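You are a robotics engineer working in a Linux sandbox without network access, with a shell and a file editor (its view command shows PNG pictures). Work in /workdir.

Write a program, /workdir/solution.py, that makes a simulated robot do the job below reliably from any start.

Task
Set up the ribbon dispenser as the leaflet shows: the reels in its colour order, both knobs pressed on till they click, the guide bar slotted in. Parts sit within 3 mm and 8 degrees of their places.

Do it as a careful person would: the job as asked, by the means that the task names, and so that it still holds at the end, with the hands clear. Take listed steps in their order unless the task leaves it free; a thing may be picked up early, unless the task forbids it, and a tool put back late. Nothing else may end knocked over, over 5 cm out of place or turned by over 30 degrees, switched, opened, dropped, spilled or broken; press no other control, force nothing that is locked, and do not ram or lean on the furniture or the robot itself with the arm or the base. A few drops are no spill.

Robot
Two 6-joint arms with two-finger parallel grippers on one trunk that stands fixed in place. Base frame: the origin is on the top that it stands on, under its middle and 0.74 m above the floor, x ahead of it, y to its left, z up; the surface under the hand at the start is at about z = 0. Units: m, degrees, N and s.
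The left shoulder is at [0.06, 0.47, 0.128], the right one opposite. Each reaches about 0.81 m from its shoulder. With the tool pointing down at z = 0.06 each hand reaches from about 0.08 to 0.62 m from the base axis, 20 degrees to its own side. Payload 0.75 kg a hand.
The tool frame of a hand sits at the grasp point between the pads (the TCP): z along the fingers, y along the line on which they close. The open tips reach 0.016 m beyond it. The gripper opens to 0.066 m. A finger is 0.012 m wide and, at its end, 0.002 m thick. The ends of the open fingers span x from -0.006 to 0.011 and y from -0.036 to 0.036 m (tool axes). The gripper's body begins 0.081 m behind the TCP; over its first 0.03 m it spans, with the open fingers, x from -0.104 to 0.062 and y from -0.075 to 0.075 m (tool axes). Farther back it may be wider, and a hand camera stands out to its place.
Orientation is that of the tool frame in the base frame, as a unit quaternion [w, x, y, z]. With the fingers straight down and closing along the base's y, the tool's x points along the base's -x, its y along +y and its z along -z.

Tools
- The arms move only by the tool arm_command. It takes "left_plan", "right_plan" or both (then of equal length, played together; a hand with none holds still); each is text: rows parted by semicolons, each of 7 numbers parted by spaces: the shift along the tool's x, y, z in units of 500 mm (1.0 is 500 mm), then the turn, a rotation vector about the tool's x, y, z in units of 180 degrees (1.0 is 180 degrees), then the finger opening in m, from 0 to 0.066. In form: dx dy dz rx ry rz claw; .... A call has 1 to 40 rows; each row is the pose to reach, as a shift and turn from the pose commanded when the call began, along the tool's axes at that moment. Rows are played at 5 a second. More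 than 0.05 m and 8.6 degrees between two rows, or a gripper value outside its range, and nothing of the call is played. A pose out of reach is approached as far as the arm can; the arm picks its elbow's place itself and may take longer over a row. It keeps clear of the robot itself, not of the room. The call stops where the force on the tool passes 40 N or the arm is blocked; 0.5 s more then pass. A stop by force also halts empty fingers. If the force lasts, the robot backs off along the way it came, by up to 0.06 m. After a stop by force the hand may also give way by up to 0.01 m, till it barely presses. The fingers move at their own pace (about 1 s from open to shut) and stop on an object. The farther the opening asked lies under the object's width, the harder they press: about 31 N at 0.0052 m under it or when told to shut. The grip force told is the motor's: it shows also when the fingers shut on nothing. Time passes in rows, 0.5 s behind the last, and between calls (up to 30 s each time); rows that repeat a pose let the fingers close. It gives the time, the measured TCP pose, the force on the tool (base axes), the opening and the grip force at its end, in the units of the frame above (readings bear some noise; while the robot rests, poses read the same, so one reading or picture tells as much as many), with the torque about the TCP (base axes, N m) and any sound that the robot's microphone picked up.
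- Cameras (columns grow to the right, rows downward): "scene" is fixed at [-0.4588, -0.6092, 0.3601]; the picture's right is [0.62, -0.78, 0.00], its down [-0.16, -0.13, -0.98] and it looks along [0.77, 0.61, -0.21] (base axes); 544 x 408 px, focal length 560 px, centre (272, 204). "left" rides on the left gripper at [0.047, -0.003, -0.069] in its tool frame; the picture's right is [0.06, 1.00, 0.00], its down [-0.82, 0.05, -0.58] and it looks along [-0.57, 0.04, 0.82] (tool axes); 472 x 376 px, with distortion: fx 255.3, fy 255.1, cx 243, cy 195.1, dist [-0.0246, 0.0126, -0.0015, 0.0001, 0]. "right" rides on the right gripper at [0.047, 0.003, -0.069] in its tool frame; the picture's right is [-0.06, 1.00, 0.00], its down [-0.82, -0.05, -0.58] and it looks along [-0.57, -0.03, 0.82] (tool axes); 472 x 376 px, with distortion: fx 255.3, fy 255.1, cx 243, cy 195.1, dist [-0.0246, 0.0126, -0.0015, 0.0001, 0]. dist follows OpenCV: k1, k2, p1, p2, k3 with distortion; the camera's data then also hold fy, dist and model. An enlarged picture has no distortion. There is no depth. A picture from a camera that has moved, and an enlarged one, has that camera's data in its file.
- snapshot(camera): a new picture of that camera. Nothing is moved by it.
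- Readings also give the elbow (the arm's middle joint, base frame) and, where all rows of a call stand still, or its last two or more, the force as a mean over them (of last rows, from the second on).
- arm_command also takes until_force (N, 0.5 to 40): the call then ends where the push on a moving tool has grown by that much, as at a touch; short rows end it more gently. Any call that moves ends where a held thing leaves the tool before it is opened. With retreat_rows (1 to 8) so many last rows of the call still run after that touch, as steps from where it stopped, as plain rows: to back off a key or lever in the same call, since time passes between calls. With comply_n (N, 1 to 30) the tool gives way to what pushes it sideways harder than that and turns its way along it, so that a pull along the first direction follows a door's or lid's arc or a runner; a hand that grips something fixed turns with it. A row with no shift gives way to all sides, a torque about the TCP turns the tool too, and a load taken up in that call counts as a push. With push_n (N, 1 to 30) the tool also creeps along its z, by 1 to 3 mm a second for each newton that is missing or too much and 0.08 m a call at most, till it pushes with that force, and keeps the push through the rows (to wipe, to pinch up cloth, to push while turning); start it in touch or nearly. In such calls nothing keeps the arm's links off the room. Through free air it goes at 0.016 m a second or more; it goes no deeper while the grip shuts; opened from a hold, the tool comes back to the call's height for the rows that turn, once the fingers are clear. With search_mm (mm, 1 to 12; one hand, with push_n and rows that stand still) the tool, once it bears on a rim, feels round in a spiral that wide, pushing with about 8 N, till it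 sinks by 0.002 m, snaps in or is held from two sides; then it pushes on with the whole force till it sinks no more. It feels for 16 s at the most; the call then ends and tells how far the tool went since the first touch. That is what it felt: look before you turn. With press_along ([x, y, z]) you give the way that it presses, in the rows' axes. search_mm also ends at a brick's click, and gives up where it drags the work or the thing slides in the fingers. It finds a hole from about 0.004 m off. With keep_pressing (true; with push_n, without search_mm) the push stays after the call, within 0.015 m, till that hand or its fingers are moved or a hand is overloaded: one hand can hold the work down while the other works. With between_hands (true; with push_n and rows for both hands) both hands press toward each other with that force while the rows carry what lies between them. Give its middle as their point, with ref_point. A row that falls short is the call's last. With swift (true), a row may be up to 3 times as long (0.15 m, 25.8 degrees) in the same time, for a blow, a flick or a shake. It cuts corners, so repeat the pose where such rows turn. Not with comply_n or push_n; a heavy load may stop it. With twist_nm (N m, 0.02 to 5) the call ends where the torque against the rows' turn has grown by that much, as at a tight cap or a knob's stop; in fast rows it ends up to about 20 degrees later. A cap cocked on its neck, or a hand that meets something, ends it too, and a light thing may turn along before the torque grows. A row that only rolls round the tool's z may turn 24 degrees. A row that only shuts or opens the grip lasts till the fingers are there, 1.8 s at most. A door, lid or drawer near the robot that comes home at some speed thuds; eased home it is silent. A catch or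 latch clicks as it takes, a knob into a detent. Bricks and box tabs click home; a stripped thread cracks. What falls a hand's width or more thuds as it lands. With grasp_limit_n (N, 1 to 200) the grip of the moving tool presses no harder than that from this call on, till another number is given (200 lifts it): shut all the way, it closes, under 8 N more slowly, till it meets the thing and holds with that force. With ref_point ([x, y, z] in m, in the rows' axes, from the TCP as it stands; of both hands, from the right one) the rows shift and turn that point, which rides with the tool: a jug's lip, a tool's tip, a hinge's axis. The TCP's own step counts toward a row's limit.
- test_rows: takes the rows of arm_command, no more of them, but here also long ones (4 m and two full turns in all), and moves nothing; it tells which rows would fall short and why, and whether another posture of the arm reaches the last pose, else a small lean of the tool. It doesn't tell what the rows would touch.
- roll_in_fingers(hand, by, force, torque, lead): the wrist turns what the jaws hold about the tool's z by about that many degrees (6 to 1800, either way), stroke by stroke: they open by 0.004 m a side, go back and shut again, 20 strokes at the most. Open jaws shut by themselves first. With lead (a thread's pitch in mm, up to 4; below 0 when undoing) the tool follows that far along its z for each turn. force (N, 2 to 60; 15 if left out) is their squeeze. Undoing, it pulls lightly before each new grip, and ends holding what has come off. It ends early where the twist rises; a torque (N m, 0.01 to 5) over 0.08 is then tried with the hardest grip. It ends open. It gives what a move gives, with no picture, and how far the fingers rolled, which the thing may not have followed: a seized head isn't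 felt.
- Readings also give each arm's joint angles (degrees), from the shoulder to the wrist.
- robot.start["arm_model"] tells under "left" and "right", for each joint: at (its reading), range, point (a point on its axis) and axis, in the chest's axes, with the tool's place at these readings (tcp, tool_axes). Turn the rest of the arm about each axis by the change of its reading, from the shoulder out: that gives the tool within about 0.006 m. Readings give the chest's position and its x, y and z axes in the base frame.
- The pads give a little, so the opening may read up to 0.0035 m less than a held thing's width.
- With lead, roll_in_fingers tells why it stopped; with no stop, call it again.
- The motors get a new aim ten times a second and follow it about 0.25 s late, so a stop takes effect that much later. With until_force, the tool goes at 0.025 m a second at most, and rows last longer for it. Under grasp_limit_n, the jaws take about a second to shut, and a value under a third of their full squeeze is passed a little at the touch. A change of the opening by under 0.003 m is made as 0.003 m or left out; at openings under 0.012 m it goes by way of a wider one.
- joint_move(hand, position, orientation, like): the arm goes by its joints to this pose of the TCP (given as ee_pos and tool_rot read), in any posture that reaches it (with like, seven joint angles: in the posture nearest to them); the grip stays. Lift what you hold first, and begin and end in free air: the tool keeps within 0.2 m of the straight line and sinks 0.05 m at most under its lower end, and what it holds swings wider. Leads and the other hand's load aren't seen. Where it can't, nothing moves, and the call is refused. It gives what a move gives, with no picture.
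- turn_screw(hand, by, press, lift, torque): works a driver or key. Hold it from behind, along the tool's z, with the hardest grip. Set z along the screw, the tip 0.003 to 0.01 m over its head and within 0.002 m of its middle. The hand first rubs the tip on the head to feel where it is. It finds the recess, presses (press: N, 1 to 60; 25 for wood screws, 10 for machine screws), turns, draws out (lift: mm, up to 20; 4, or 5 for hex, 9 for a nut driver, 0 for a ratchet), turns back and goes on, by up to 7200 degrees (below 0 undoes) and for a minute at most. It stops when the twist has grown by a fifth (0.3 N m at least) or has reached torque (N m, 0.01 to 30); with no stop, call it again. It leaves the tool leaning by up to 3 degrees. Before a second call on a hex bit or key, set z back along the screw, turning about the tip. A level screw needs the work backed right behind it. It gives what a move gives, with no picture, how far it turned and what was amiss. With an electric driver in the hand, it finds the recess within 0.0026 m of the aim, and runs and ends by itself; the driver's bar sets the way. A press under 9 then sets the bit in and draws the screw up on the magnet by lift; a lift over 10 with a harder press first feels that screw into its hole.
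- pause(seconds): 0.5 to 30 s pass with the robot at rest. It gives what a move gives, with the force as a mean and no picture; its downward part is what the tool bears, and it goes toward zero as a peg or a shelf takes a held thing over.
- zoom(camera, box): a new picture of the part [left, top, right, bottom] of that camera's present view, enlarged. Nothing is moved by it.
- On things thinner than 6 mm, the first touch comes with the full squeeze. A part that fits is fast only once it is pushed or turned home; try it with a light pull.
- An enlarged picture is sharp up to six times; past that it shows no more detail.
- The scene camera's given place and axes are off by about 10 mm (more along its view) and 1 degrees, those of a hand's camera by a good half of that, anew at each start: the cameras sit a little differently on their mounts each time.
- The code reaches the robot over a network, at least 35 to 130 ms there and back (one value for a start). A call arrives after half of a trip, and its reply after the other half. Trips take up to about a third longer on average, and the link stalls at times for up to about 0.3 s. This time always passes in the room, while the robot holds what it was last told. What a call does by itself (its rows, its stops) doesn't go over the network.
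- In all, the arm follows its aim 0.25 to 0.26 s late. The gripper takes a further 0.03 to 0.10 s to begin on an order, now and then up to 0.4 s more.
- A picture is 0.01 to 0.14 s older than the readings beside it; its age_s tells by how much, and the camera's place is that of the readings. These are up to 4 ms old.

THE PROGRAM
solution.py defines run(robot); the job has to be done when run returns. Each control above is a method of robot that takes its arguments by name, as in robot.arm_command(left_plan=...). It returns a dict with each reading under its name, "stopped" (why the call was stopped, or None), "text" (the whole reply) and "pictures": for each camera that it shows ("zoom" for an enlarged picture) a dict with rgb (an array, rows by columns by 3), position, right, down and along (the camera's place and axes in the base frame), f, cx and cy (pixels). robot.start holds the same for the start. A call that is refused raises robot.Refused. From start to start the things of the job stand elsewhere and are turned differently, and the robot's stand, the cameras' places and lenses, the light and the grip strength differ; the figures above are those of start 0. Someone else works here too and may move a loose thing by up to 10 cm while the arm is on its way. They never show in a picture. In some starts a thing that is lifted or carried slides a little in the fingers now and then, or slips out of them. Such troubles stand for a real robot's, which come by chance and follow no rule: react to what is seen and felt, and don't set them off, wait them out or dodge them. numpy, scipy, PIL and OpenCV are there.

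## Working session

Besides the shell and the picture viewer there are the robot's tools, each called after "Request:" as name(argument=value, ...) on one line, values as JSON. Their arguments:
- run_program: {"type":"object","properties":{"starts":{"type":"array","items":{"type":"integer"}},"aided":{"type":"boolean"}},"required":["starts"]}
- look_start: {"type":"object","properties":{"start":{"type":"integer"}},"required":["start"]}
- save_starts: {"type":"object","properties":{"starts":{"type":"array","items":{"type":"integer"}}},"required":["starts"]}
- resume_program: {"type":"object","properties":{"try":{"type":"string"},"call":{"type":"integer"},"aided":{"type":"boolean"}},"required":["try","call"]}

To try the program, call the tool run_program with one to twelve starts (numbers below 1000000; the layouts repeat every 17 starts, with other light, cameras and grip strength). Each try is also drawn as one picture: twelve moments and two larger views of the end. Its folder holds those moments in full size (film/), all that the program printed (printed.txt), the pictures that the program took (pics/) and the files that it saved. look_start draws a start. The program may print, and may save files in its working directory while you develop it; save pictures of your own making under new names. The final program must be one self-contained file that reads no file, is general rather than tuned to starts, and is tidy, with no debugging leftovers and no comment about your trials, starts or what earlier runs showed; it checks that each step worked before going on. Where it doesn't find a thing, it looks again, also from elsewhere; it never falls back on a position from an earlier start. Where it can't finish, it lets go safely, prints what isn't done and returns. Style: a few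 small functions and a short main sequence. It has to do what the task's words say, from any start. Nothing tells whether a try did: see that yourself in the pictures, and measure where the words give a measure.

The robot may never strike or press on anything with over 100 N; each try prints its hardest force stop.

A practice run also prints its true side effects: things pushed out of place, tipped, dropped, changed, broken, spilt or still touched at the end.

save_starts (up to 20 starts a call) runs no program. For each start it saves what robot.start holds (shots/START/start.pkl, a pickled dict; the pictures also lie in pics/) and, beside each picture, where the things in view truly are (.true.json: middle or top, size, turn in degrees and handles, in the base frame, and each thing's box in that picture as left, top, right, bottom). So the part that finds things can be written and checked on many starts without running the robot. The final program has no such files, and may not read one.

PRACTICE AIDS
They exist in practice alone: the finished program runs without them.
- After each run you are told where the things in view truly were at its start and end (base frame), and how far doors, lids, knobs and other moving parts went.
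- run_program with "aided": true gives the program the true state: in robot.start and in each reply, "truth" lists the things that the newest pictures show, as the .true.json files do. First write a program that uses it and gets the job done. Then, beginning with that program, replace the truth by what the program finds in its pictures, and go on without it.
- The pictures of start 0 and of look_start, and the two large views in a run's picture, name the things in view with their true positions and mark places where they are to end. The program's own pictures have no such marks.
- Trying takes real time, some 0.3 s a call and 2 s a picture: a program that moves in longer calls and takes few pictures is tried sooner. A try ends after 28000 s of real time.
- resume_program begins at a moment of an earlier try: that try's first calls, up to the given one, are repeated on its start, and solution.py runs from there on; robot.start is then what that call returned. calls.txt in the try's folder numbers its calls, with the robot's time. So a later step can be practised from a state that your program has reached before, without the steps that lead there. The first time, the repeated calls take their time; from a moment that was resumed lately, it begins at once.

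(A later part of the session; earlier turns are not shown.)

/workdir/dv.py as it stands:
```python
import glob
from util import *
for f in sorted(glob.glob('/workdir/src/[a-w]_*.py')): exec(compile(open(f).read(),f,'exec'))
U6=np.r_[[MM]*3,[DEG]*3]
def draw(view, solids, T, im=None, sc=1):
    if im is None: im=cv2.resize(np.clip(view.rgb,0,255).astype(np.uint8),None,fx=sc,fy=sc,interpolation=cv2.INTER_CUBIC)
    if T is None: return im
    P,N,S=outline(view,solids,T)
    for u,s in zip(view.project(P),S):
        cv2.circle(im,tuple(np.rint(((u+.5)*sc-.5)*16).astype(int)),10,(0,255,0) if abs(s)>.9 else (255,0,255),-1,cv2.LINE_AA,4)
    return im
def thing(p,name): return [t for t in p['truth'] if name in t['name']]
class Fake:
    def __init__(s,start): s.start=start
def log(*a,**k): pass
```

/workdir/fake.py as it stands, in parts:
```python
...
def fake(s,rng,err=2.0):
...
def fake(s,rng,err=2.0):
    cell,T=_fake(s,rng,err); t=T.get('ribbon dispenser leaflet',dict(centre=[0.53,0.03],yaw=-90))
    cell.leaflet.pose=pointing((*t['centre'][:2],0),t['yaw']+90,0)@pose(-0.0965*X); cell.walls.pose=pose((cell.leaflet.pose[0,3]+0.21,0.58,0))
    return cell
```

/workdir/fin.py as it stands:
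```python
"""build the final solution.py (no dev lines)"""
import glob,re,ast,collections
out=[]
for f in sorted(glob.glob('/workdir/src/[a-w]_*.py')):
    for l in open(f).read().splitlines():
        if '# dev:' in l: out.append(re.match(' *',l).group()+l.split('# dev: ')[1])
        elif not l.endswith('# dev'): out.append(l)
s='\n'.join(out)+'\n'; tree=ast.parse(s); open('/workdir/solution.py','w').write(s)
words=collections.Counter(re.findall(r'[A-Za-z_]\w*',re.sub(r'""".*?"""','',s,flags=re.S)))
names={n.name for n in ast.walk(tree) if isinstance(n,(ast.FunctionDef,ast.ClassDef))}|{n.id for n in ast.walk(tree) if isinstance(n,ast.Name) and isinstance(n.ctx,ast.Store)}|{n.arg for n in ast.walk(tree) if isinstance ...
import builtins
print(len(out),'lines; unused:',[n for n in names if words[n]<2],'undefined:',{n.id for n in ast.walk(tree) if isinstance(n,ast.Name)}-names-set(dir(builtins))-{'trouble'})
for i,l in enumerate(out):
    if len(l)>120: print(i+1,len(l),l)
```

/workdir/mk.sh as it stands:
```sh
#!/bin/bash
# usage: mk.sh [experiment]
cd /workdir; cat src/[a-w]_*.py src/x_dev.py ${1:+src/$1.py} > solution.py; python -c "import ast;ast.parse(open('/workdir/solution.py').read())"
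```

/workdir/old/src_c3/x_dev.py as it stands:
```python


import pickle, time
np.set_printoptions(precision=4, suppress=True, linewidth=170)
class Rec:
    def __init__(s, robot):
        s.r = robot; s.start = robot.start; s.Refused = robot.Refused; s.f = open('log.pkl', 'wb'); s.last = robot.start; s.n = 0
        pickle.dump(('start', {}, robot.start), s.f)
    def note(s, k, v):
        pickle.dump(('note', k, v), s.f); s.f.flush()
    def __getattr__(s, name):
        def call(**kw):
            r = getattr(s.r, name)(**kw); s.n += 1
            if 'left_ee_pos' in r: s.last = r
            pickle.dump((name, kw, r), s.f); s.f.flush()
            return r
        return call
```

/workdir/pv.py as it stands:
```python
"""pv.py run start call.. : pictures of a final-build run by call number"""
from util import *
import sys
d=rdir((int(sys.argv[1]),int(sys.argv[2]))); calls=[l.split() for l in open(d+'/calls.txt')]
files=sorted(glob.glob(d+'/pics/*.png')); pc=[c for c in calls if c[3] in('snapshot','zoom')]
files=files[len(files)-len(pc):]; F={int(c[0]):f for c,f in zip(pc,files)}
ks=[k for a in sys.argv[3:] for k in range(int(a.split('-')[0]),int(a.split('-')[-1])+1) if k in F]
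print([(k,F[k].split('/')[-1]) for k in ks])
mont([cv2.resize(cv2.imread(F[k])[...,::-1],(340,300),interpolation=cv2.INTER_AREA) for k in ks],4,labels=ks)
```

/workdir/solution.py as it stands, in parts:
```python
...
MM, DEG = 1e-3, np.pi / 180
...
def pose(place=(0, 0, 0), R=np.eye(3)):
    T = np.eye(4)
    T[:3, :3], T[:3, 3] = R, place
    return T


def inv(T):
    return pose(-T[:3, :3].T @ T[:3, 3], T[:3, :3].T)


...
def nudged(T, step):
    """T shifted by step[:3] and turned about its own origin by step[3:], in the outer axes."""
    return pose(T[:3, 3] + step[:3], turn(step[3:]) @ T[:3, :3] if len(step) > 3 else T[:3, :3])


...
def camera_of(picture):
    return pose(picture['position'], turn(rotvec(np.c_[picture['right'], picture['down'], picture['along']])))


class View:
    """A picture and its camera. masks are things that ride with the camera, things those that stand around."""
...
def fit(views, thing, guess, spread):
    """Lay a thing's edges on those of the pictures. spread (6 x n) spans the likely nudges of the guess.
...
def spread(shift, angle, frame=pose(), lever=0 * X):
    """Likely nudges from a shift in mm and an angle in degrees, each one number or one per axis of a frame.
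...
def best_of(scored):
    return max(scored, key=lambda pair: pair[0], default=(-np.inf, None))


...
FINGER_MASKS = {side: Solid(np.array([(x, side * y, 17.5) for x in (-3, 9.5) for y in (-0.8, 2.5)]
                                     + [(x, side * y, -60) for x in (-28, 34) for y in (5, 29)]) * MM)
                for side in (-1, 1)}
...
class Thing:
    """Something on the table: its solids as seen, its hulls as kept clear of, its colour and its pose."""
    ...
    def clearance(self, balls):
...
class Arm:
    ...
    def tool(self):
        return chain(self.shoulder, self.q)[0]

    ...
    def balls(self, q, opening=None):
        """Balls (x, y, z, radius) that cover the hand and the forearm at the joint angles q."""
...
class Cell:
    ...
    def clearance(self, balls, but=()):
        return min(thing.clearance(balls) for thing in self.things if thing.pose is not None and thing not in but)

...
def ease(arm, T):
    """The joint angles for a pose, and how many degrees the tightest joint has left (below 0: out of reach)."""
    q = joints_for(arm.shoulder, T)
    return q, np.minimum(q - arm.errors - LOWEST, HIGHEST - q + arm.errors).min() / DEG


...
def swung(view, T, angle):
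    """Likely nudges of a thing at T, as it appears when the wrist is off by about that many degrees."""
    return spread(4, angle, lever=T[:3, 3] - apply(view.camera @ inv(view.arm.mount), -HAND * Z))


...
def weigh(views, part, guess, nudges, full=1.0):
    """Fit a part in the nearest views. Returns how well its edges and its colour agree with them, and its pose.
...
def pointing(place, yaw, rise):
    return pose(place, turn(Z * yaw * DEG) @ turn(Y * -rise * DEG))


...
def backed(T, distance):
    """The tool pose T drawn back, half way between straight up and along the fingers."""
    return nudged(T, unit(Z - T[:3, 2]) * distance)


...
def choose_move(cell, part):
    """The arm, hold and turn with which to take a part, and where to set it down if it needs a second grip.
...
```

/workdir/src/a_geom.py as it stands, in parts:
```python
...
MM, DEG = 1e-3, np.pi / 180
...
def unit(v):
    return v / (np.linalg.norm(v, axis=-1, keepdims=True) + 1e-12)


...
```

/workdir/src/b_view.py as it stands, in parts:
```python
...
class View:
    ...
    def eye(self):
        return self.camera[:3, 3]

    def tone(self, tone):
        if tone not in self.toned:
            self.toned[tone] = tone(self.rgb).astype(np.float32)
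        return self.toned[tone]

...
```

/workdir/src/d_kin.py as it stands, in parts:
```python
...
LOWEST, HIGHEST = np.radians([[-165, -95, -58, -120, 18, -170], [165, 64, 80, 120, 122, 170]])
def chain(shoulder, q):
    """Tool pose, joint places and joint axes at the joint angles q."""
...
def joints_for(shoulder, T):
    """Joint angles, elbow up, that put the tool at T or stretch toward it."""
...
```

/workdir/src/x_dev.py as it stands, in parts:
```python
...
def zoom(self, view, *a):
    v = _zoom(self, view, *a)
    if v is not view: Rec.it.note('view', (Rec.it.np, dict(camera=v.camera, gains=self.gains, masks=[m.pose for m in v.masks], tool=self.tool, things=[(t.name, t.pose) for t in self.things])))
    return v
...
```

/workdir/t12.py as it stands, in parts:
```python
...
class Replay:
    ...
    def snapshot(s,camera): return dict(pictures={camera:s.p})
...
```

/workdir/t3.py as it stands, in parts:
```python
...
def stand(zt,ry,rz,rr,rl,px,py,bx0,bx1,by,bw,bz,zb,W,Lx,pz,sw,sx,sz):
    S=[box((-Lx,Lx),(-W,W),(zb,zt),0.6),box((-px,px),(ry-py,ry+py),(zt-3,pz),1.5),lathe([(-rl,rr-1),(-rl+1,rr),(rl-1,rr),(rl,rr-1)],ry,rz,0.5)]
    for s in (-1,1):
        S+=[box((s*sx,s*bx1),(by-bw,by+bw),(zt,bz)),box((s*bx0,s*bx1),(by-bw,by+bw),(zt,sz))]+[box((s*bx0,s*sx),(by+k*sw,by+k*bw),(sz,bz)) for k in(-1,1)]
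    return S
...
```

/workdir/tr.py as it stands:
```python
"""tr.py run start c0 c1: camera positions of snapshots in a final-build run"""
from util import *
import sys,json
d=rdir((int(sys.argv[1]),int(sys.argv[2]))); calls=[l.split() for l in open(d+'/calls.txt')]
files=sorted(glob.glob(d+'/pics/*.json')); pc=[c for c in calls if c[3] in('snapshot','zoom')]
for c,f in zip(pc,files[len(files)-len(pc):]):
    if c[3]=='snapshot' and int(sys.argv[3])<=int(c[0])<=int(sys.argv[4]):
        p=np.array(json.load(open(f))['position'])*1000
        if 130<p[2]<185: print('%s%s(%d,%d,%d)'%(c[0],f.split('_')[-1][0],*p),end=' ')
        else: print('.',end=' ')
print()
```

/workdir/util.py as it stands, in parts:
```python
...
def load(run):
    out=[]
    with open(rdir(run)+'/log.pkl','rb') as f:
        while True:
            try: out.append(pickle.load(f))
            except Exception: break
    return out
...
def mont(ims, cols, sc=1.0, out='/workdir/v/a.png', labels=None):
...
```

View /workdir/runs/033_start168/film.png

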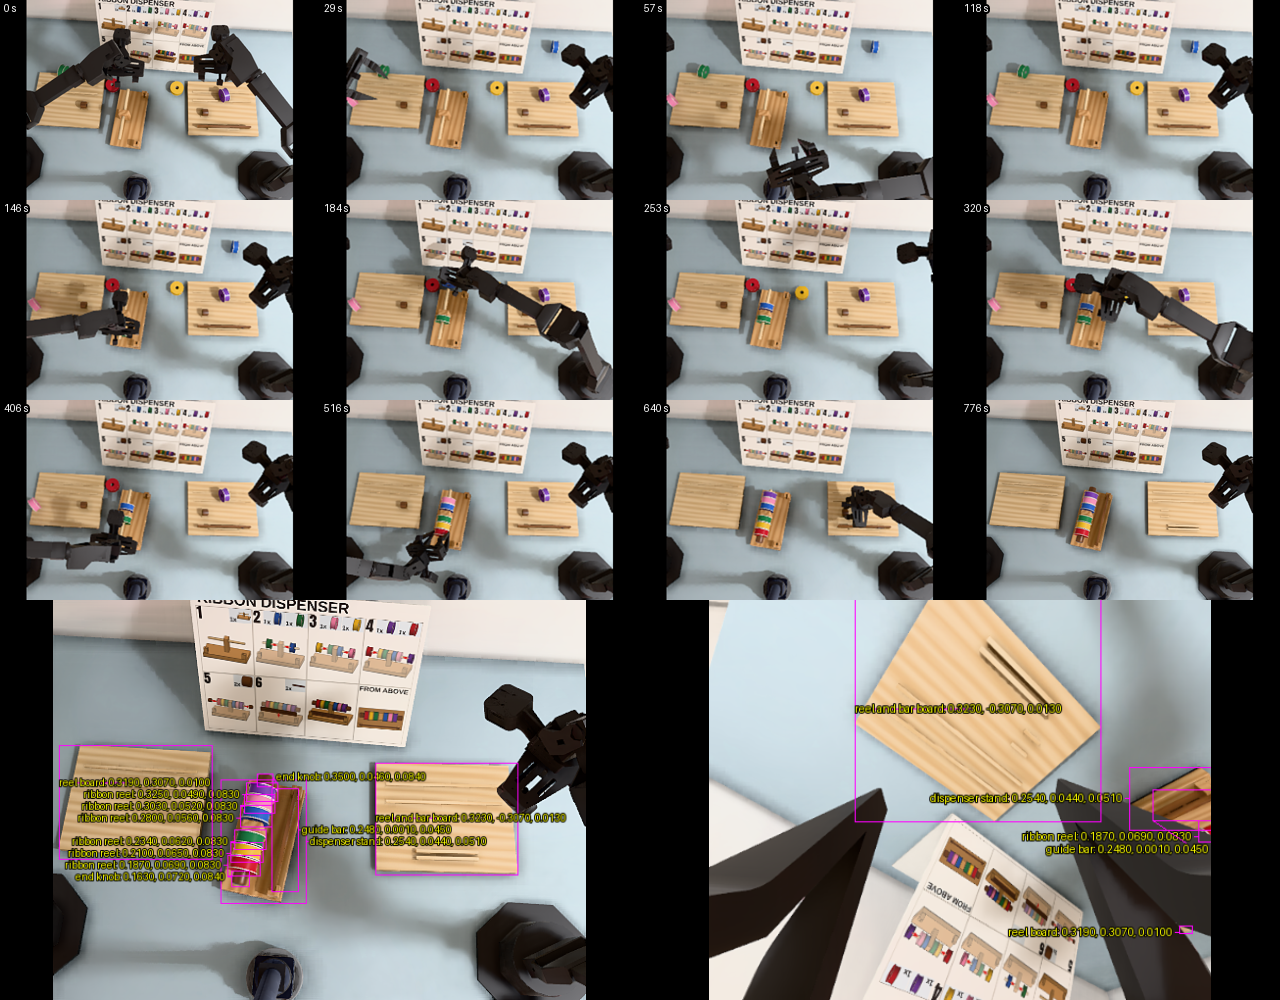

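```bash
cd /workdir && sed -n '146,190p' runs/033_start168/calls.txt | awk '{printf "%s:%s:%s  ",$1,$2,substr($4,1,4)}'; echo; python3 pv.py 33 168 146-155 174-187 206-216; python3 tr.py 33 168 146 220
```

```text
146:206.7:zoom  147:224.6:arm_  148:224.7:snap  149:224.7:zoom  150:226.6:arm_  151:226.7:snap  152:226.8:zoom  153:227.9:arm_  154:228.8:arm_  155:230.8:arm_  156:231.7:join  157:232.5:join  158:235.7:arm_  159:238.3:arm_  160:238.4:snap  161:238.5:snap  162:240.5:arm_  163:240.6:snap  164:240.7:snap  165:244.3:arm_  166:244.4:snap  167:244.5:snap  168:246.3:arm_  169:246.4:snap  170:246.4:snap  171:248.1:arm_  172:248.1:snap  173:248.2:snap  174:253.4:arm_  175:256.8:arm_  176:256.9:snap  177:256.9:zoom  178:268.5:arm_  179:268.6:snap  180:268.7:zoom  181:287.1:arm_  182:287.1:snap  183:287.2:zoom  184:289.8:arm_  185:290.8:arm_  186:291.8:arm_  187:293.5:arm_  188:294.4:join  189:295.3:join  190:298.5:arm_  
[(146, '168_zoom.png'), (148, '171_right.png'), (149, '172_zoom.png'), (151, '174_right.png'), (152, '175_zoom.png'), (176, '201_right.png'), (177, '202_zoom.png'), (179, '205_right.png'), (180, '206_zoom.png'), (182, '209_right.png'), (183, '210_zoom.png'), (208, '237_right.png'), (209, '238_zoom.png'), (211, '240_right.png'), (212, '241_zoom.png'), (214, '244_right.png'), (215, '245_zoom.png')]
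148r(381,-141,154) . . . . . . . . . . . . . 182r(356,-84,152) . . . . . . . . . . . . . . 
```

View /workdir/v/a.png

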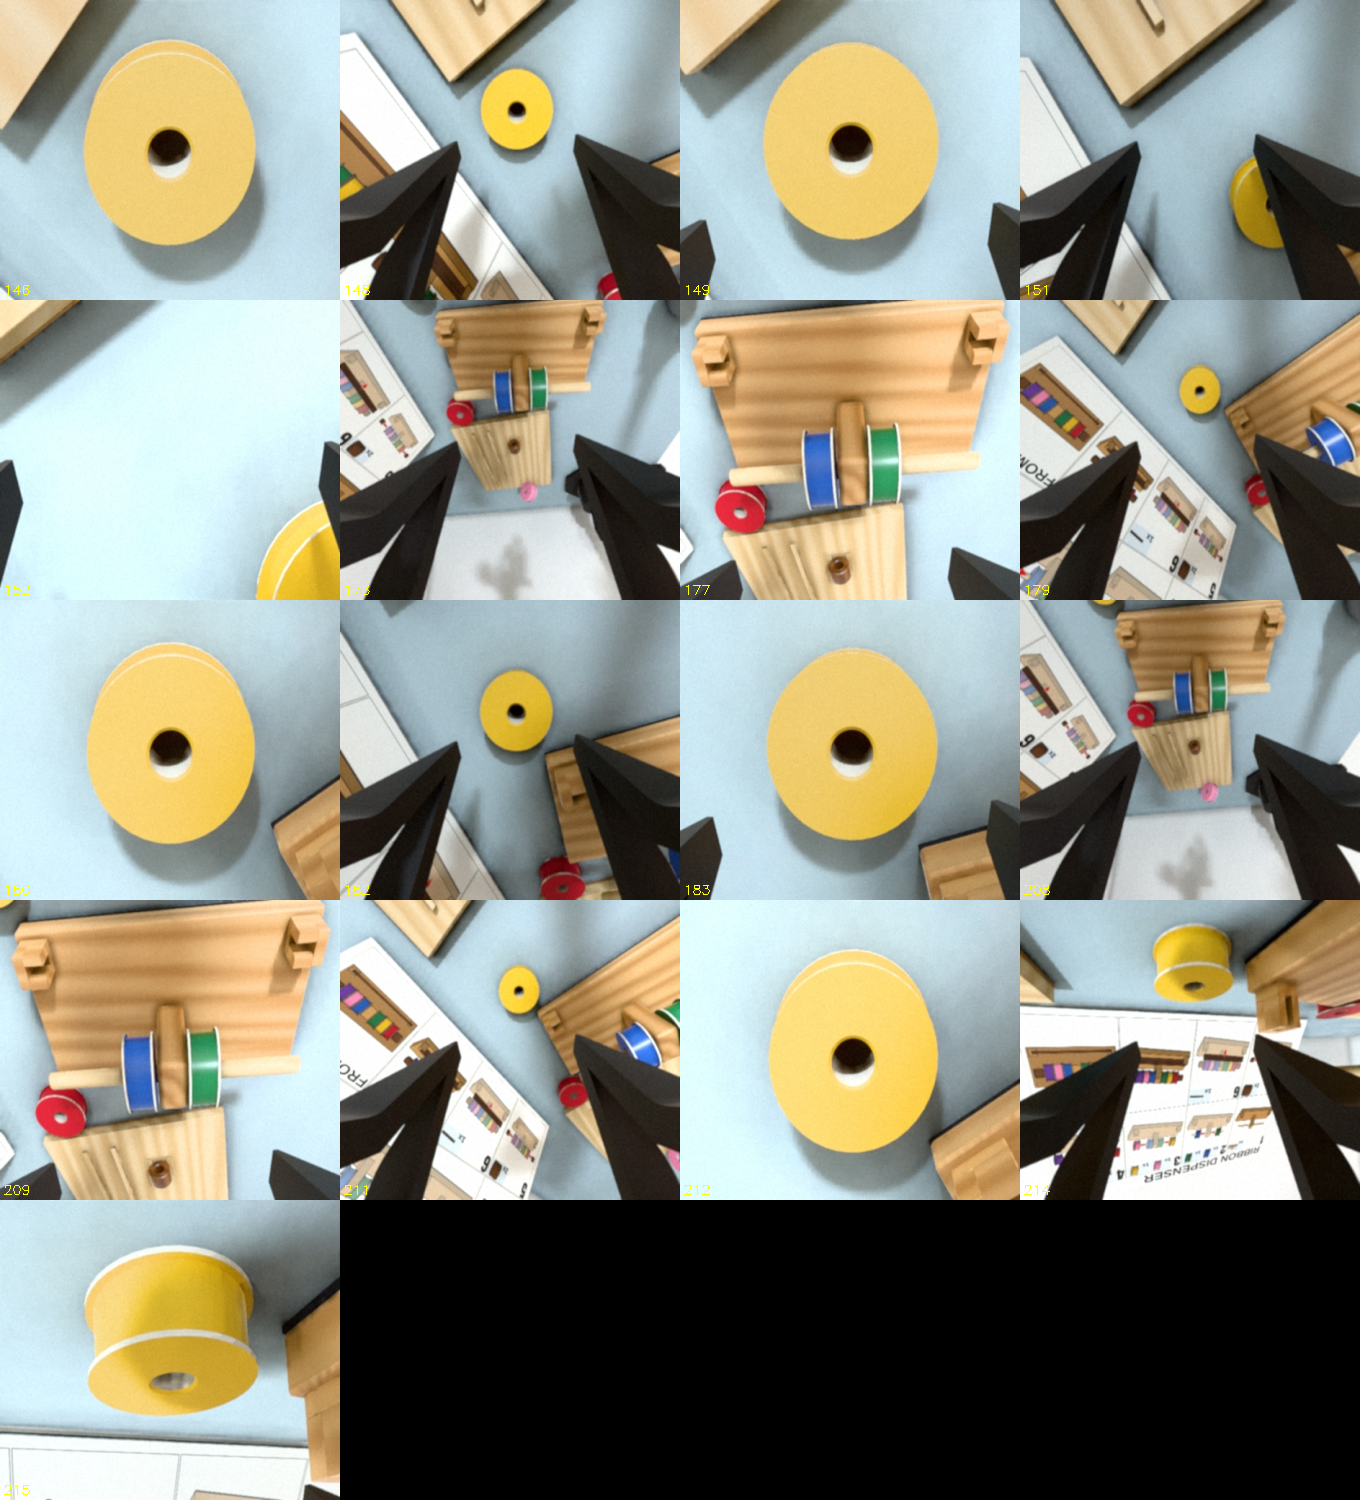

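```bash
cd /workdir; cat > t86.py <<'EOF'
from fake import *
import solution as S
def pic(n):
    f=glob.glob('/workdir/runs/033_start168/pics/%03d_*.json'%n)[0]; d=json.load(open(f)); d['rgb']=cv2.imread(f[:-4]+'png')[...,::-1]; return d
cell=fake(15,np.random.default_rng(0),0); st=cell.stand.pose; arm=cell.arms[1]; reel=cell.reels[1]
for p in cell.parts: p.pose=None
cell.reels[2].pose=st@pose(np.array([-23.5,15,84.5])*MM); cell.reels[3].pose=st@pose(np.array([23.5,15,84.5])*MM)
res={}
for n in (205,209,240):
    d=pic(n); masks=[Thing('finger',[m],T=inv(arm.mount)@pose(s*0.033*Y)) for s,m in FINGER_MASKS.items()]
    v=View(d,camera_of(d),masks); v.arm=arm
    q,T=best_of(fit([v],cell.stand,nudged(st,np.r_[o,0]),swung(v,st,1.5)) for o in product((-.012,0,.012),repeat=2)); q,T=fit([v],cell.stand,T,spread(3,1))
    v.camera=st@inv(T)@v.camera
    r,R=best_of(weigh([v],reel,pointing((x,y,0.011),0,90),spread((8,8,0.2),0.2)) for x in (0.35,0.37,0.39) for y in (-0.08,-0.06,-0.04))
    res[n]=R; tool=v.camera@inv(arm.mount)
    print(n,'stand q %.2f reel q %.2f'%(q,r),R[:3,3],'in stand',(inv(st)@R)[:3,3]/MM,'tool',tool[:3,3],tool[:3,2],tool[:3,1])
pickle.dump(res,open('v/r168.pkl','wb'))
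for n in (205,240):
    reel.pose=res[n]; reel.depth=60
    a,hold,turned,stop=choose_move(cell,reel); tool=reel.pose@turned@inv(hold)
    print(n,a.side,tool[:3,2],tool[:3,1],stop is not None,[round(cell.stand.clearance(a.balls(ease(a,backed(tool,f))[0],0.066))/MM,1) for f in (0,0.015,0.028,0.035,0.045,0.06)])
EOF
timeout 550 python3 t86.py 2>&1 | head -20
```

```text
205 stand q 0.55 reel q 0.60 [ 0.3759 -0.0578  0.011 ] in stand [ 126.3468 -102.2711   10.9967] tool [ 0.3599 -0.0816  0.199 ] [-0.0242 -0.0342 -0.9991] [-0.813   0.5823 -0.0002]
209 stand q 0.43 reel q 0.66 [ 0.3756 -0.058   0.011 ] in stand [ 126.0225 -102.4993   11.0361] tool [ 0.371  -0.0605  0.0812] [-0.0457 -0.1528 -0.9872] [-0.9552  0.296  -0.0016]
240 stand q 0.57 reel q 0.58 [ 0.3681 -0.0539  0.011 ] in stand [118.2523 -98.933   10.9979] tool [ 0.3491 -0.0781  0.1997] [-0.0098 -0.0321 -0.9994] [-0.8273  0.5616 -0.0099]
205 right [ 0.6635  0.3832 -0.6425] [-0.5     0.866   0.0001] True [np.float64(10.2), np.float64(14.3), np.float64(19.6), np.float64(21.4), np.float64(23.9), np.float64(28.3)]
240 right [-0.4921  0.5869 -0.643 ] [-0.766  -0.6428 -0.0004] True [np.float64(26.0), np.float64(32.3), np.float64(36.7), np.float64(68.7), np.float64(40.1), np.float64(50.5)]
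```

```bash
cd /workdir; cat > t87.py <<'EOF'
from fake import *
from dv import draw
def pic(n):
    f=glob.glob('/workdir/runs/033_start168/pics/%03d_*.json'%n)[0]; d=json.load(open(f)); d['rgb']=cv2.imread(f[:-4]+'png')[...,::-1]; return d
cell=fake(15,np.random.default_rng(0),0); arm=cell.arms[1]; reel=cell.reels[1]; rng=np.random.default_rng(0); ims=[]
masks=[Thing('finger',[m],T=inv(arm.mount)@pose(s*0.033*Y)) for s,m in FINGER_MASKS.items()]
for n in (167,171,205,209):
    d=pic(n); v=View(pic(n+1),camera_of(d),masks,gains=np.array([1.08,1,0.97]))
    ys,xs=np.nonzero(v.tone(reel.tone)>0.5); ray=v.camera[:3,:3]@np.r_[(np.array([xs.mean(),ys.mean()])-v.centre)/v.focal,1]; c=v.eye+ray*(0.015-v.eye[2])/ray[2]
    r,R=weigh([v],reel,pointing(c,0,90),spread(6,0.2),0.45); out=[]
    for k in range(12):
        g=nudged(R,spread(2,3)@rng.normal(size=6))
        q,T=weigh([v],reel,g,spread(6,6) if n in(171,209) else spread((6,6,5),4),0.45); out.append((q,np.degrees(np.arccos(abs(T[2,0]))),(T-R)[2,3]/MM,T))
    print(n,'flat q %.2f z %.3f'%(r,R[2,3]),*['%.2f/%.0fdeg/%.0f'%o[:3] for o in out])
    ims.append(draw(v,reel,max(out,key=lambda o:o[1])[3],sc=0.75))
mont(ims,4)
for n in (201,205,209,237,240): print(n,np.round(pic(n)['position'],4))
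EOF
timeout 550 python3 t87.py 2>&1 | head -20; ls runs/033_start168/pics | sed -n '418,436p' | tr '\n' ' '
```

```text
167 flat q 0.09 z 0.029 0.26/1deg/-19 0.12/12deg/-4 0.26/1deg/-19 0.19/11deg/-23 0.26/1deg/-19 0.27/1deg/-19 0.27/1deg/-19 0.11/5deg/2 0.11/7deg/2 0.28/3deg/-19 0.26/1deg/-19 0.08/3deg/-1
171 flat q 0.34 z 0.007 0.38/2deg/0 0.37/2deg/0 0.38/2deg/0 0.39/2deg/0 0.38/2deg/0 0.36/2deg/0 0.38/2deg/0 0.39/2deg/0 0.38/2deg/0 0.38/2deg/0 0.39/2deg/0 0.37/2deg/0
205 flat q 0.39 z 0.010 0.41/4deg/1 0.42/3deg/1 0.40/1deg/-0 0.41/3deg/1 0.42/4deg/1 0.41/1deg/-0 0.42/3deg/1 0.40/3deg/1 0.41/1deg/-0 0.41/1deg/-0 0.41/3deg/1 0.42/1deg/-0
209 flat q 0.51 z 0.007 0.48/2deg/0 0.48/2deg/0 0.49/2deg/0 0.48/2deg/0 0.49/2deg/0 0.48/2deg/0 0.49/2deg/0 0.49/2deg/0 0.51/2deg/0 0.47/2deg/0 0.47/2deg/0 0.48/2deg/0
201 [ 0.2414 -0.0791  0.3101]
205 [ 0.3346 -0.1085  0.2677]
209 [ 0.3569 -0.0849  0.1527]
237 [ 0.2375 -0.0823  0.311 ]
240 [ 0.3236 -0.1079  0.2682]
423_zoom.png 428_right.json 428_right.png 429_zoom.json 429_zoom.png 431_right.json 431_right.png 432_zoom.json 432_zoom.png 434_right.json 434_right.png 435_zoom.json 435_zoom.png 438_right.json 438_right.png 439_zoom.json 439_zoom.png 441_right.json 441_right.png 
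```

```bash
cd /workdir; cat > solution.py <<'EOF'
def run(robot):
    print(robot.start['text'][:1200])
    for camera in ('scene', 'right', 'left'):
        robot.snapshot(camera=camera)
    robot.zoom(camera='scene', box=[170, 100, 370, 250])
EOF
```

```text
(no output)
```

Request:
resume_program(try="033_start168", call=184, aided=true)

```text
start 168: the program ran to its end; ended at 290 s after 4 calls; force stops 0; side effects: ribbons base is still touched; picture: runs/034_start168/film.png
truly, at the start (base frame, m): dispenser stand middle [0.257, 0.053, 0.051], turned -4.0 degrees; ribbon reel middle [0.392, 0.137, 0.011], turned -86.0 degrees; ribbon reel middle [0.395, -0.125, 0.011], turned -94.0 degrees; ribbon reel middle [0.427, 0.335, 0.042], turned -105.0 degrees; ribbon reel middle [0.589, -0.359, 0.027], turned 87.0 degrees; ribbon reel middle [0.367, -0.309, 0.043], turned -69.0 degrees; guide bar middle [0.244, -0.31, 0.028], turned -88.0 degrees; end knob middle [0.297, 0.237, 0.029], turned 1.0 degrees; end knob middle [0.296, -0.239, 0.029], turned -178.0 degrees; reel and bar board middle [0.324, -0.307, 0.013], turned -88.0 degrees; ribbon dispenser leaflet middle [0.572, -0.021, 0.133], turned -92.0 degrees; reel board middle [0.321, 0.307, 0.01], turned -89.0 degrees
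truly, at the end (base frame, m): dispenser stand middle [0.256, 0.049, 0.051], turned -6.0 degrees; ribbon reel middle [0.392, 0.137, 0.011], turned -86.0 degrees; ribbon reel middle [0.362, -0.064, 0.011], turned 90.0 degrees; ribbon reel middle [0.235, 0.066, 0.083], turned -6.0 degrees; ribbon reel middle [0.282, 0.062, 0.083], turned -5.0 degrees; ribbon reel middle [0.283, 0.423, 0.042], turned 132.0 degrees; ribbon reel middle [0.367, -0.309, 0.043], turned -69.0 degrees; guide bar middle [0.244, -0.31, 0.028], turned -88.0 degrees; end knob middle [0.297, 0.237, 0.029], turned 1.0 degrees; end knob middle [0.296, -0.239, 0.029], turned -178.0 degrees; reel and bar board middle [0.324, -0.307, 0.013], turned -88.0 degrees; ribbon dispenser leaflet middle [0.572, -0.021, 0.133], turned -92.0 degrees; reel board middle [0.321, 0.307, 0.01], turned -89.0 degrees
time_s: 289.8
left_ee_pos: [0.2722, 0.361, 0.3181]
left_tool_rot: [-0.013, 0.365, 0.931, -0.019]
left_force: [2.1, -1.1, 0.5]
left_moment: [0.03, -0.01, -0.04]
left_gripper_width: 0.0646
left_gripper_force: 0.0
left_joint angles: [25.3, -19.5, 0.0, 92.7, 2.4, 108.2, -16.8]
left_elbow: [0.0201, 0.489, 0.431]
right_ee_pos: [0.3405, -0.088, 0.0139]
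right_tool_rot: [-0.283, -0.548, 0.766, -0.18]
right_force: [9.4, 16.7, 10.5]
right_moment: [1.18, -0.27, -0.36]
right_gripper_width: 0.0646
right_gripper_force: 0.0
right_joint angles: [56.7, 65.9, 0.0, 29.4, -8.5, 123.1, -16.7]
right_elbow: [0.224, -0.221, 0.196]
right joints allow a turn about the tool's z of: [190.0, -150.0]
chest position: [-0.0, 0.0002, 0.128]
chest axes: [[1.0, 0.0, 0.0001], [0.0, 1.0, 0.0], [-0.0001, 0.0, 1.0]]
```

```bash
cd /workdir && python3 fin.py && cmp solution.py old/solution_033.py && echo restored; ls runs | tail -1; ls runs/$(ls runs | tail -1)/pics | tail -12
```

```text
1626 lines; unused: [] undefined: set()
restored
034_start168
213_scene.json
213_scene.png
214_right.json
214_right.png
215_left.json
215_left.png
216_zoom.json
216_zoom.png
```

```bash
cd /workdir; cat src/d_kin.py; cat > t88.py <<'EOF'
from fake import *
cell=fake(15,np.random.default_rng(0),0); arm=cell.arms[1]
z=unit(np.array([-0.0457,-0.1528,-0.9872])); y=unit(np.cross(z,np.cross([-0.9552,0.296,0],z))); T=pose((0.371,-0.064,0.048),np.c_[np.cross(y,z),y,z])
axis=unit(np.cross(Z,T[:3,3]-arm.shoulder))
for lean in range(0,9):
    q,slack=ease(arm,nudged(T,np.r_[0*X,axis*lean*DEG])); C=chain(arm.shoulder,np.clip(q,LOWEST-2*DEG,HIGHEST+2*DEG))[0]
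    print(lean,(q/DEG).round(),'slack %.1f'%slack,'clipped tcp',C[:3,3].round(3),'tilt %.0f'%np.degrees(np.arccos(-C[2,2])))
print('seen',(joints_for(arm.shoulder,pose([0.3405,-0.088,0.0139],Rotation.from_quat([-0.548,0.766,-0.18,-0.283]).as_matrix()))/DEG).round())
EOF
python3 t88.py 2>&1 | head -20; grep -n "joints_for" solution.py | cut -c1-170
```

```text
# ---------------------------------------------------------------- the arms' geometry

UPPER_ARM, FOREARM, HAND = np.array([0.05955, 0, 0.3]), 0.3, 0.1997
JOINT_AXES = (Z, Y, Y, X, Y, X)
LINKS = (0 * X, UPPER_ARM, FOREARM * X, 0 * X, 0 * X, HAND * X)
FLANGE = np.c_[-Z, Y, X]
LOWEST, HIGHEST = np.radians([[-165, -95, -58, -120, 18, -170], [165, 64, 80, 120, 122, 170]])


def chain(shoulder, q):
    """Tool pose, joint places and joint axes at the joint angles q."""
    R, place, places, axes = np.eye(3), shoulder, [], []
    for angle, axis, link in zip(q, JOINT_AXES, LINKS):
        places.append(place)
        axes.append(R @ axis)
        R = R @ turn(axis * angle)
        place = place + R @ link
    return pose(place, R @ FLANGE), np.array(places), np.array(axes)


def joints_for(shoulder, T):
    """Joint angles, elbow up, that put the tool at T or stretch toward it."""
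    x, y, z = T[:3, 3] - HAND * T[:3, 2] - shoulder
    upper, span = np.linalg.norm(UPPER_ARM), np.sqrt(x * x + y * y + z * z)
    bend = np.arccos(np.clip((span ** 2 - upper ** 2 - FOREARM ** 2) / (2 * upper * FOREARM), -1, 1))
    rise = np.arcsin(z / span) + np.arctan2(FOREARM * np.sin(bend), upper + FOREARM * np.cos(bend))
    waist, lean = np.arctan2(y, x), np.arctan2(UPPER_ARM[2], UPPER_ARM[0]) - rise
    W = (turn(Z * waist) @ turn(Y * (bend - rise))).T @ T[:3, :3] @ FLANGE.T
    return np.array([waist, lean, bend - rise - lean, np.arctan2(W[1, 0], -W[2, 0]),
                     np.arccos(np.clip(W[0, 0], -1, 1)), np.arctan2(W[0, 1], W[0, 2])])


def jacobian(q):
    T, places, axes = chain(np.zeros(3), q)
    return np.vstack([np.cross(axes, T[:3, 3] - places).T, axes.T])


def own_load(q):
    """Torque of the arm's weight on each joint, in N m."""
    T, places, axes = chain(np.zeros(3), q)
    lumps = ((1, 7.8, 0.69 * places[2]), (2, 7.2, 0.42 * places[2] + 0.58 * places[3]),
             (5, 8.0, places[3] + 0.085 * T[:3, 2]))
    return sum((np.arange(6) <= last) * (np.cross(at - places, -weight * Z) * axes).sum(1)
               for last, weight, at in lumps)
0 [ 54.  43. -31.  -3.  87. -19.] slack 21.1 clipped tcp [ 0.371 -0.064  0.048] tilt 9
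1 [ 54.  44. -33.  -3.  88. -19.] slack 20.2 clipped tcp [ 0.371 -0.064  0.048] tilt 10
2 [ 54.  45. -34.  -3.  90. -19.] slack 19.3 clipped tcp [ 0.371 -0.064  0.048] tilt 11
3 [ 54.  46. -36.  -3.  92. -19.] slack 18.3 clipped tcp [ 0.371 -0.064  0.048] tilt 12
4 [ 54.  47. -37.  -3.  93. -19.] slack 17.4 clipped tcp [ 0.371 -0.064  0.048] tilt 13
5 [ 54.  48. -39.  -3.  95. -19.] slack 16.4 clipped tcp [ 0.371 -0.064  0.048] tilt 14
6 [ 54.  49. -41.  -3.  97. -19.] slack 15.3 clipped tcp [ 0.371 -0.064  0.048] tilt 15
7 [ 54.  50. -43.  -3.  99. -19.] slack 14.3 clipped tcp [ 0.371 -0.064  0.048] tilt 16
8 [ 54.  51. -45.  -3. 100. -19.] slack 13.1 clipped tcp [ 0.371 -0.064  0.048] tilt 17
seen [ 57.  66. -61.  -9. 123. -17.]
423:def joints_for(shoulder, T):
476:        self.read = joints_for(self.shoulder, pose(reply[self.side + '_ee_pos'], R))
520:        return [joints_for(self.shoulder, nudged(start, step * (i + 1) / count)) for i in range(count)]
525:        run_up = joints_for(self.shoulder, nudged(T, 0.008 * unit((self.tool - T)[:3, 3])))
669:    q = joints_for(arm.shoulder, T)
691:        return np.clip(joints_for(arm.shoulder, nudged(T, shift)), LOWEST, HIGHEST)
700:    start, goal, others = arm.q, joints_for(arm.shoulder, T), cell.other(arm).balls(cell.other(arm).q)
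1229:        return [(cost, arm, hold @ inv(turned), arm.balls(joints_for(arm.shoulder, T @ turned @ inv(hold))))
1410:    play({arm: [joints_for(arm.shoulder, nudged(T, aside) @ inv(arm.in_hand)) for T, aside in zip(poses, sways)]})
```

```bash
cd /workdir && cat > src/y10.py <<'EOF'


class Done(Exception): pass
_carry = carry
def carry(cell, arm, poses):
    if arm.held.name.startswith('yellow'): raise Done
    _carry(cell, arm, poses)
_run = run
def run(robot):
    try: _run(robot)
    except Done: print('diagnostic run: stopped with the yellow reel in hand')
EOF
./mk.sh y10
```

```text
(no output)
```

Request:
run_program(starts=[168], aided=true)

```text
start 168: the program ran to its end; ended at 235 s after 163 calls; force stops 0; side effects: ribbons yellow is still touched; picture: runs/035_start168/film.png
truly, at the start (base frame, m): dispenser stand middle [0.257, 0.053, 0.051], turned -4.0 degrees; ribbon reel middle [0.392, 0.137, 0.011], turned -86.0 degrees; ribbon reel middle [0.395, -0.125, 0.011], turned -94.0 degrees; ribbon reel middle [0.427, 0.335, 0.042], turned -105.0 degrees; ribbon reel middle [0.589, -0.359, 0.027], turned 87.0 degrees; ribbon reel middle [0.367, -0.309, 0.043], turned -69.0 degrees; guide bar middle [0.244, -0.31, 0.028], turned -88.0 degrees; end knob middle [0.297, 0.237, 0.029], turned 1.0 degrees; end knob middle [0.296, -0.239, 0.029], turned -178.0 degrees; reel and bar board middle [0.324, -0.307, 0.013], turned -88.0 degrees; ribbon dispenser leaflet middle [0.572, -0.021, 0.133], turned -92.0 degrees; reel board middle [0.321, 0.307, 0.01], turned -89.0 degrees
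truly, at the end (base frame, m): dispenser stand middle [0.256, 0.049, 0.051], turned -5.0 degrees; ribbon reel middle [0.392, 0.137, 0.011], turned -86.0 degrees; ribbon reel middle [0.396, -0.126, 0.062], turned -82.0 degrees; ribbon reel middle [0.235, 0.066, 0.083], turned -5.0 degrees; ribbon reel middle [0.282, 0.062, 0.083], turned -5.0 degrees; ribbon reel middle [0.283, 0.423, 0.042], turned 132.0 degrees; ribbon reel middle [0.367, -0.309, 0.043], turned -69.0 degrees; guide bar middle [0.244, -0.31, 0.028], turned -88.0 degrees; end knob middle [0.297, 0.237, 0.029], turned 1.0 degrees; end knob middle [0.296, -0.239, 0.029], turned -178.0 degrees; ribbon dispenser leaflet middle [0.572, -0.021, 0.133], turned -92.0 degrees; reel and bar board middle [0.324, -0.307, 0.013], turned -88.0 degrees; reel board middle [0.321, 0.307, 0.01], turned -89.0 degrees
diagnostic run: stopped with the yellow reel in hand
```

```bash
cd /workdir && python3 fin.py; d=runs/$(ls runs | tail -1); echo $d; grep -n "yellow" $d/log.txt | head; tail -22 $d/log.txt | cut -c1-150
```

```text
1626 lines; unused: [] undefined: set()
runs/035_start168
4:  78s c48 p23 found yellow reel 0.60 [ 0.395 -0.128  0.011 -0.135 -0.47   0.872]
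95: 208s c152 p84 move yellow reel right cost 7.7 pitch -60 [ 0.1   -0.12   0.027]
 193s c135 p74   stand 0.62 [ 0.1 -2.4 -1.3 -0.6  0.  -1.1]
 193s c135 p74   off [22.5  1.5]
 195s c138 p76   hold 0.65 [-0.  0.  0. -0.  0. -0.]
 195s c138 p76   stand 0.63 [-0.5 -1.9 -0.  -0.2  0.2 -0.1]
 195s c138 p76   off [1.5 1.2]
 196s c141 p78   hold 0.64 [ 0.  0. -0.  0. -0. -0.]
 196s c141 p78   stand 0.69 [-0.3 -0.1  0.3 -0.   0.1 -0.1]
 196s c141 p78   off [1.3 1.2]
 198s c144 p80   hold 0.64 [ 0.  0.  0. -0.  0.  0.]
 198s c144 p80   stand 0.68 [ 0.4 -0.  -0.1 -0.  -0.   0.1]
 198s c144 p80   off [0.5 0.9]
 205s c149 p82   stand 0.58 [-0.5  0.7 -0.3  0.2 -0.  -0.1]
 205s c149 p82   inspect green reel 0.52 [-0.5  0.7]
 205s c149 p82   inspect blue reel 0.57 [0.7 1. ]
 205s c149 p82 SAVE
 208s c152 p84 move yellow reel right cost 7.7 pitch -60 [ 0.1   -0.12   0.027]
 227s c155 p86   see 0.72 [ -0.6  -1.6   2.2 -14.4   6.8   0. ]
 229s c156 p86     miss [1.7 0.3 0.8] [ 1  1 -1 -1  1  1]
 229s c158 p88   see 0.86 [-0.1 -0.9 -0.1  0.1 -2.4 -0.2]
 231s c159 p88     miss [ 1.5 -0.3  1.2] [ 1 -1  1 -1 -1  1]
 233s c160 p88   grip 0.0527 [ 1.2 -1.   1.3  0.1  0.1  0.1]
 234s c163 p90   hold 0.57 [ 1.1  0.1  0.3 -3.3  3.7 -1.9]
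```

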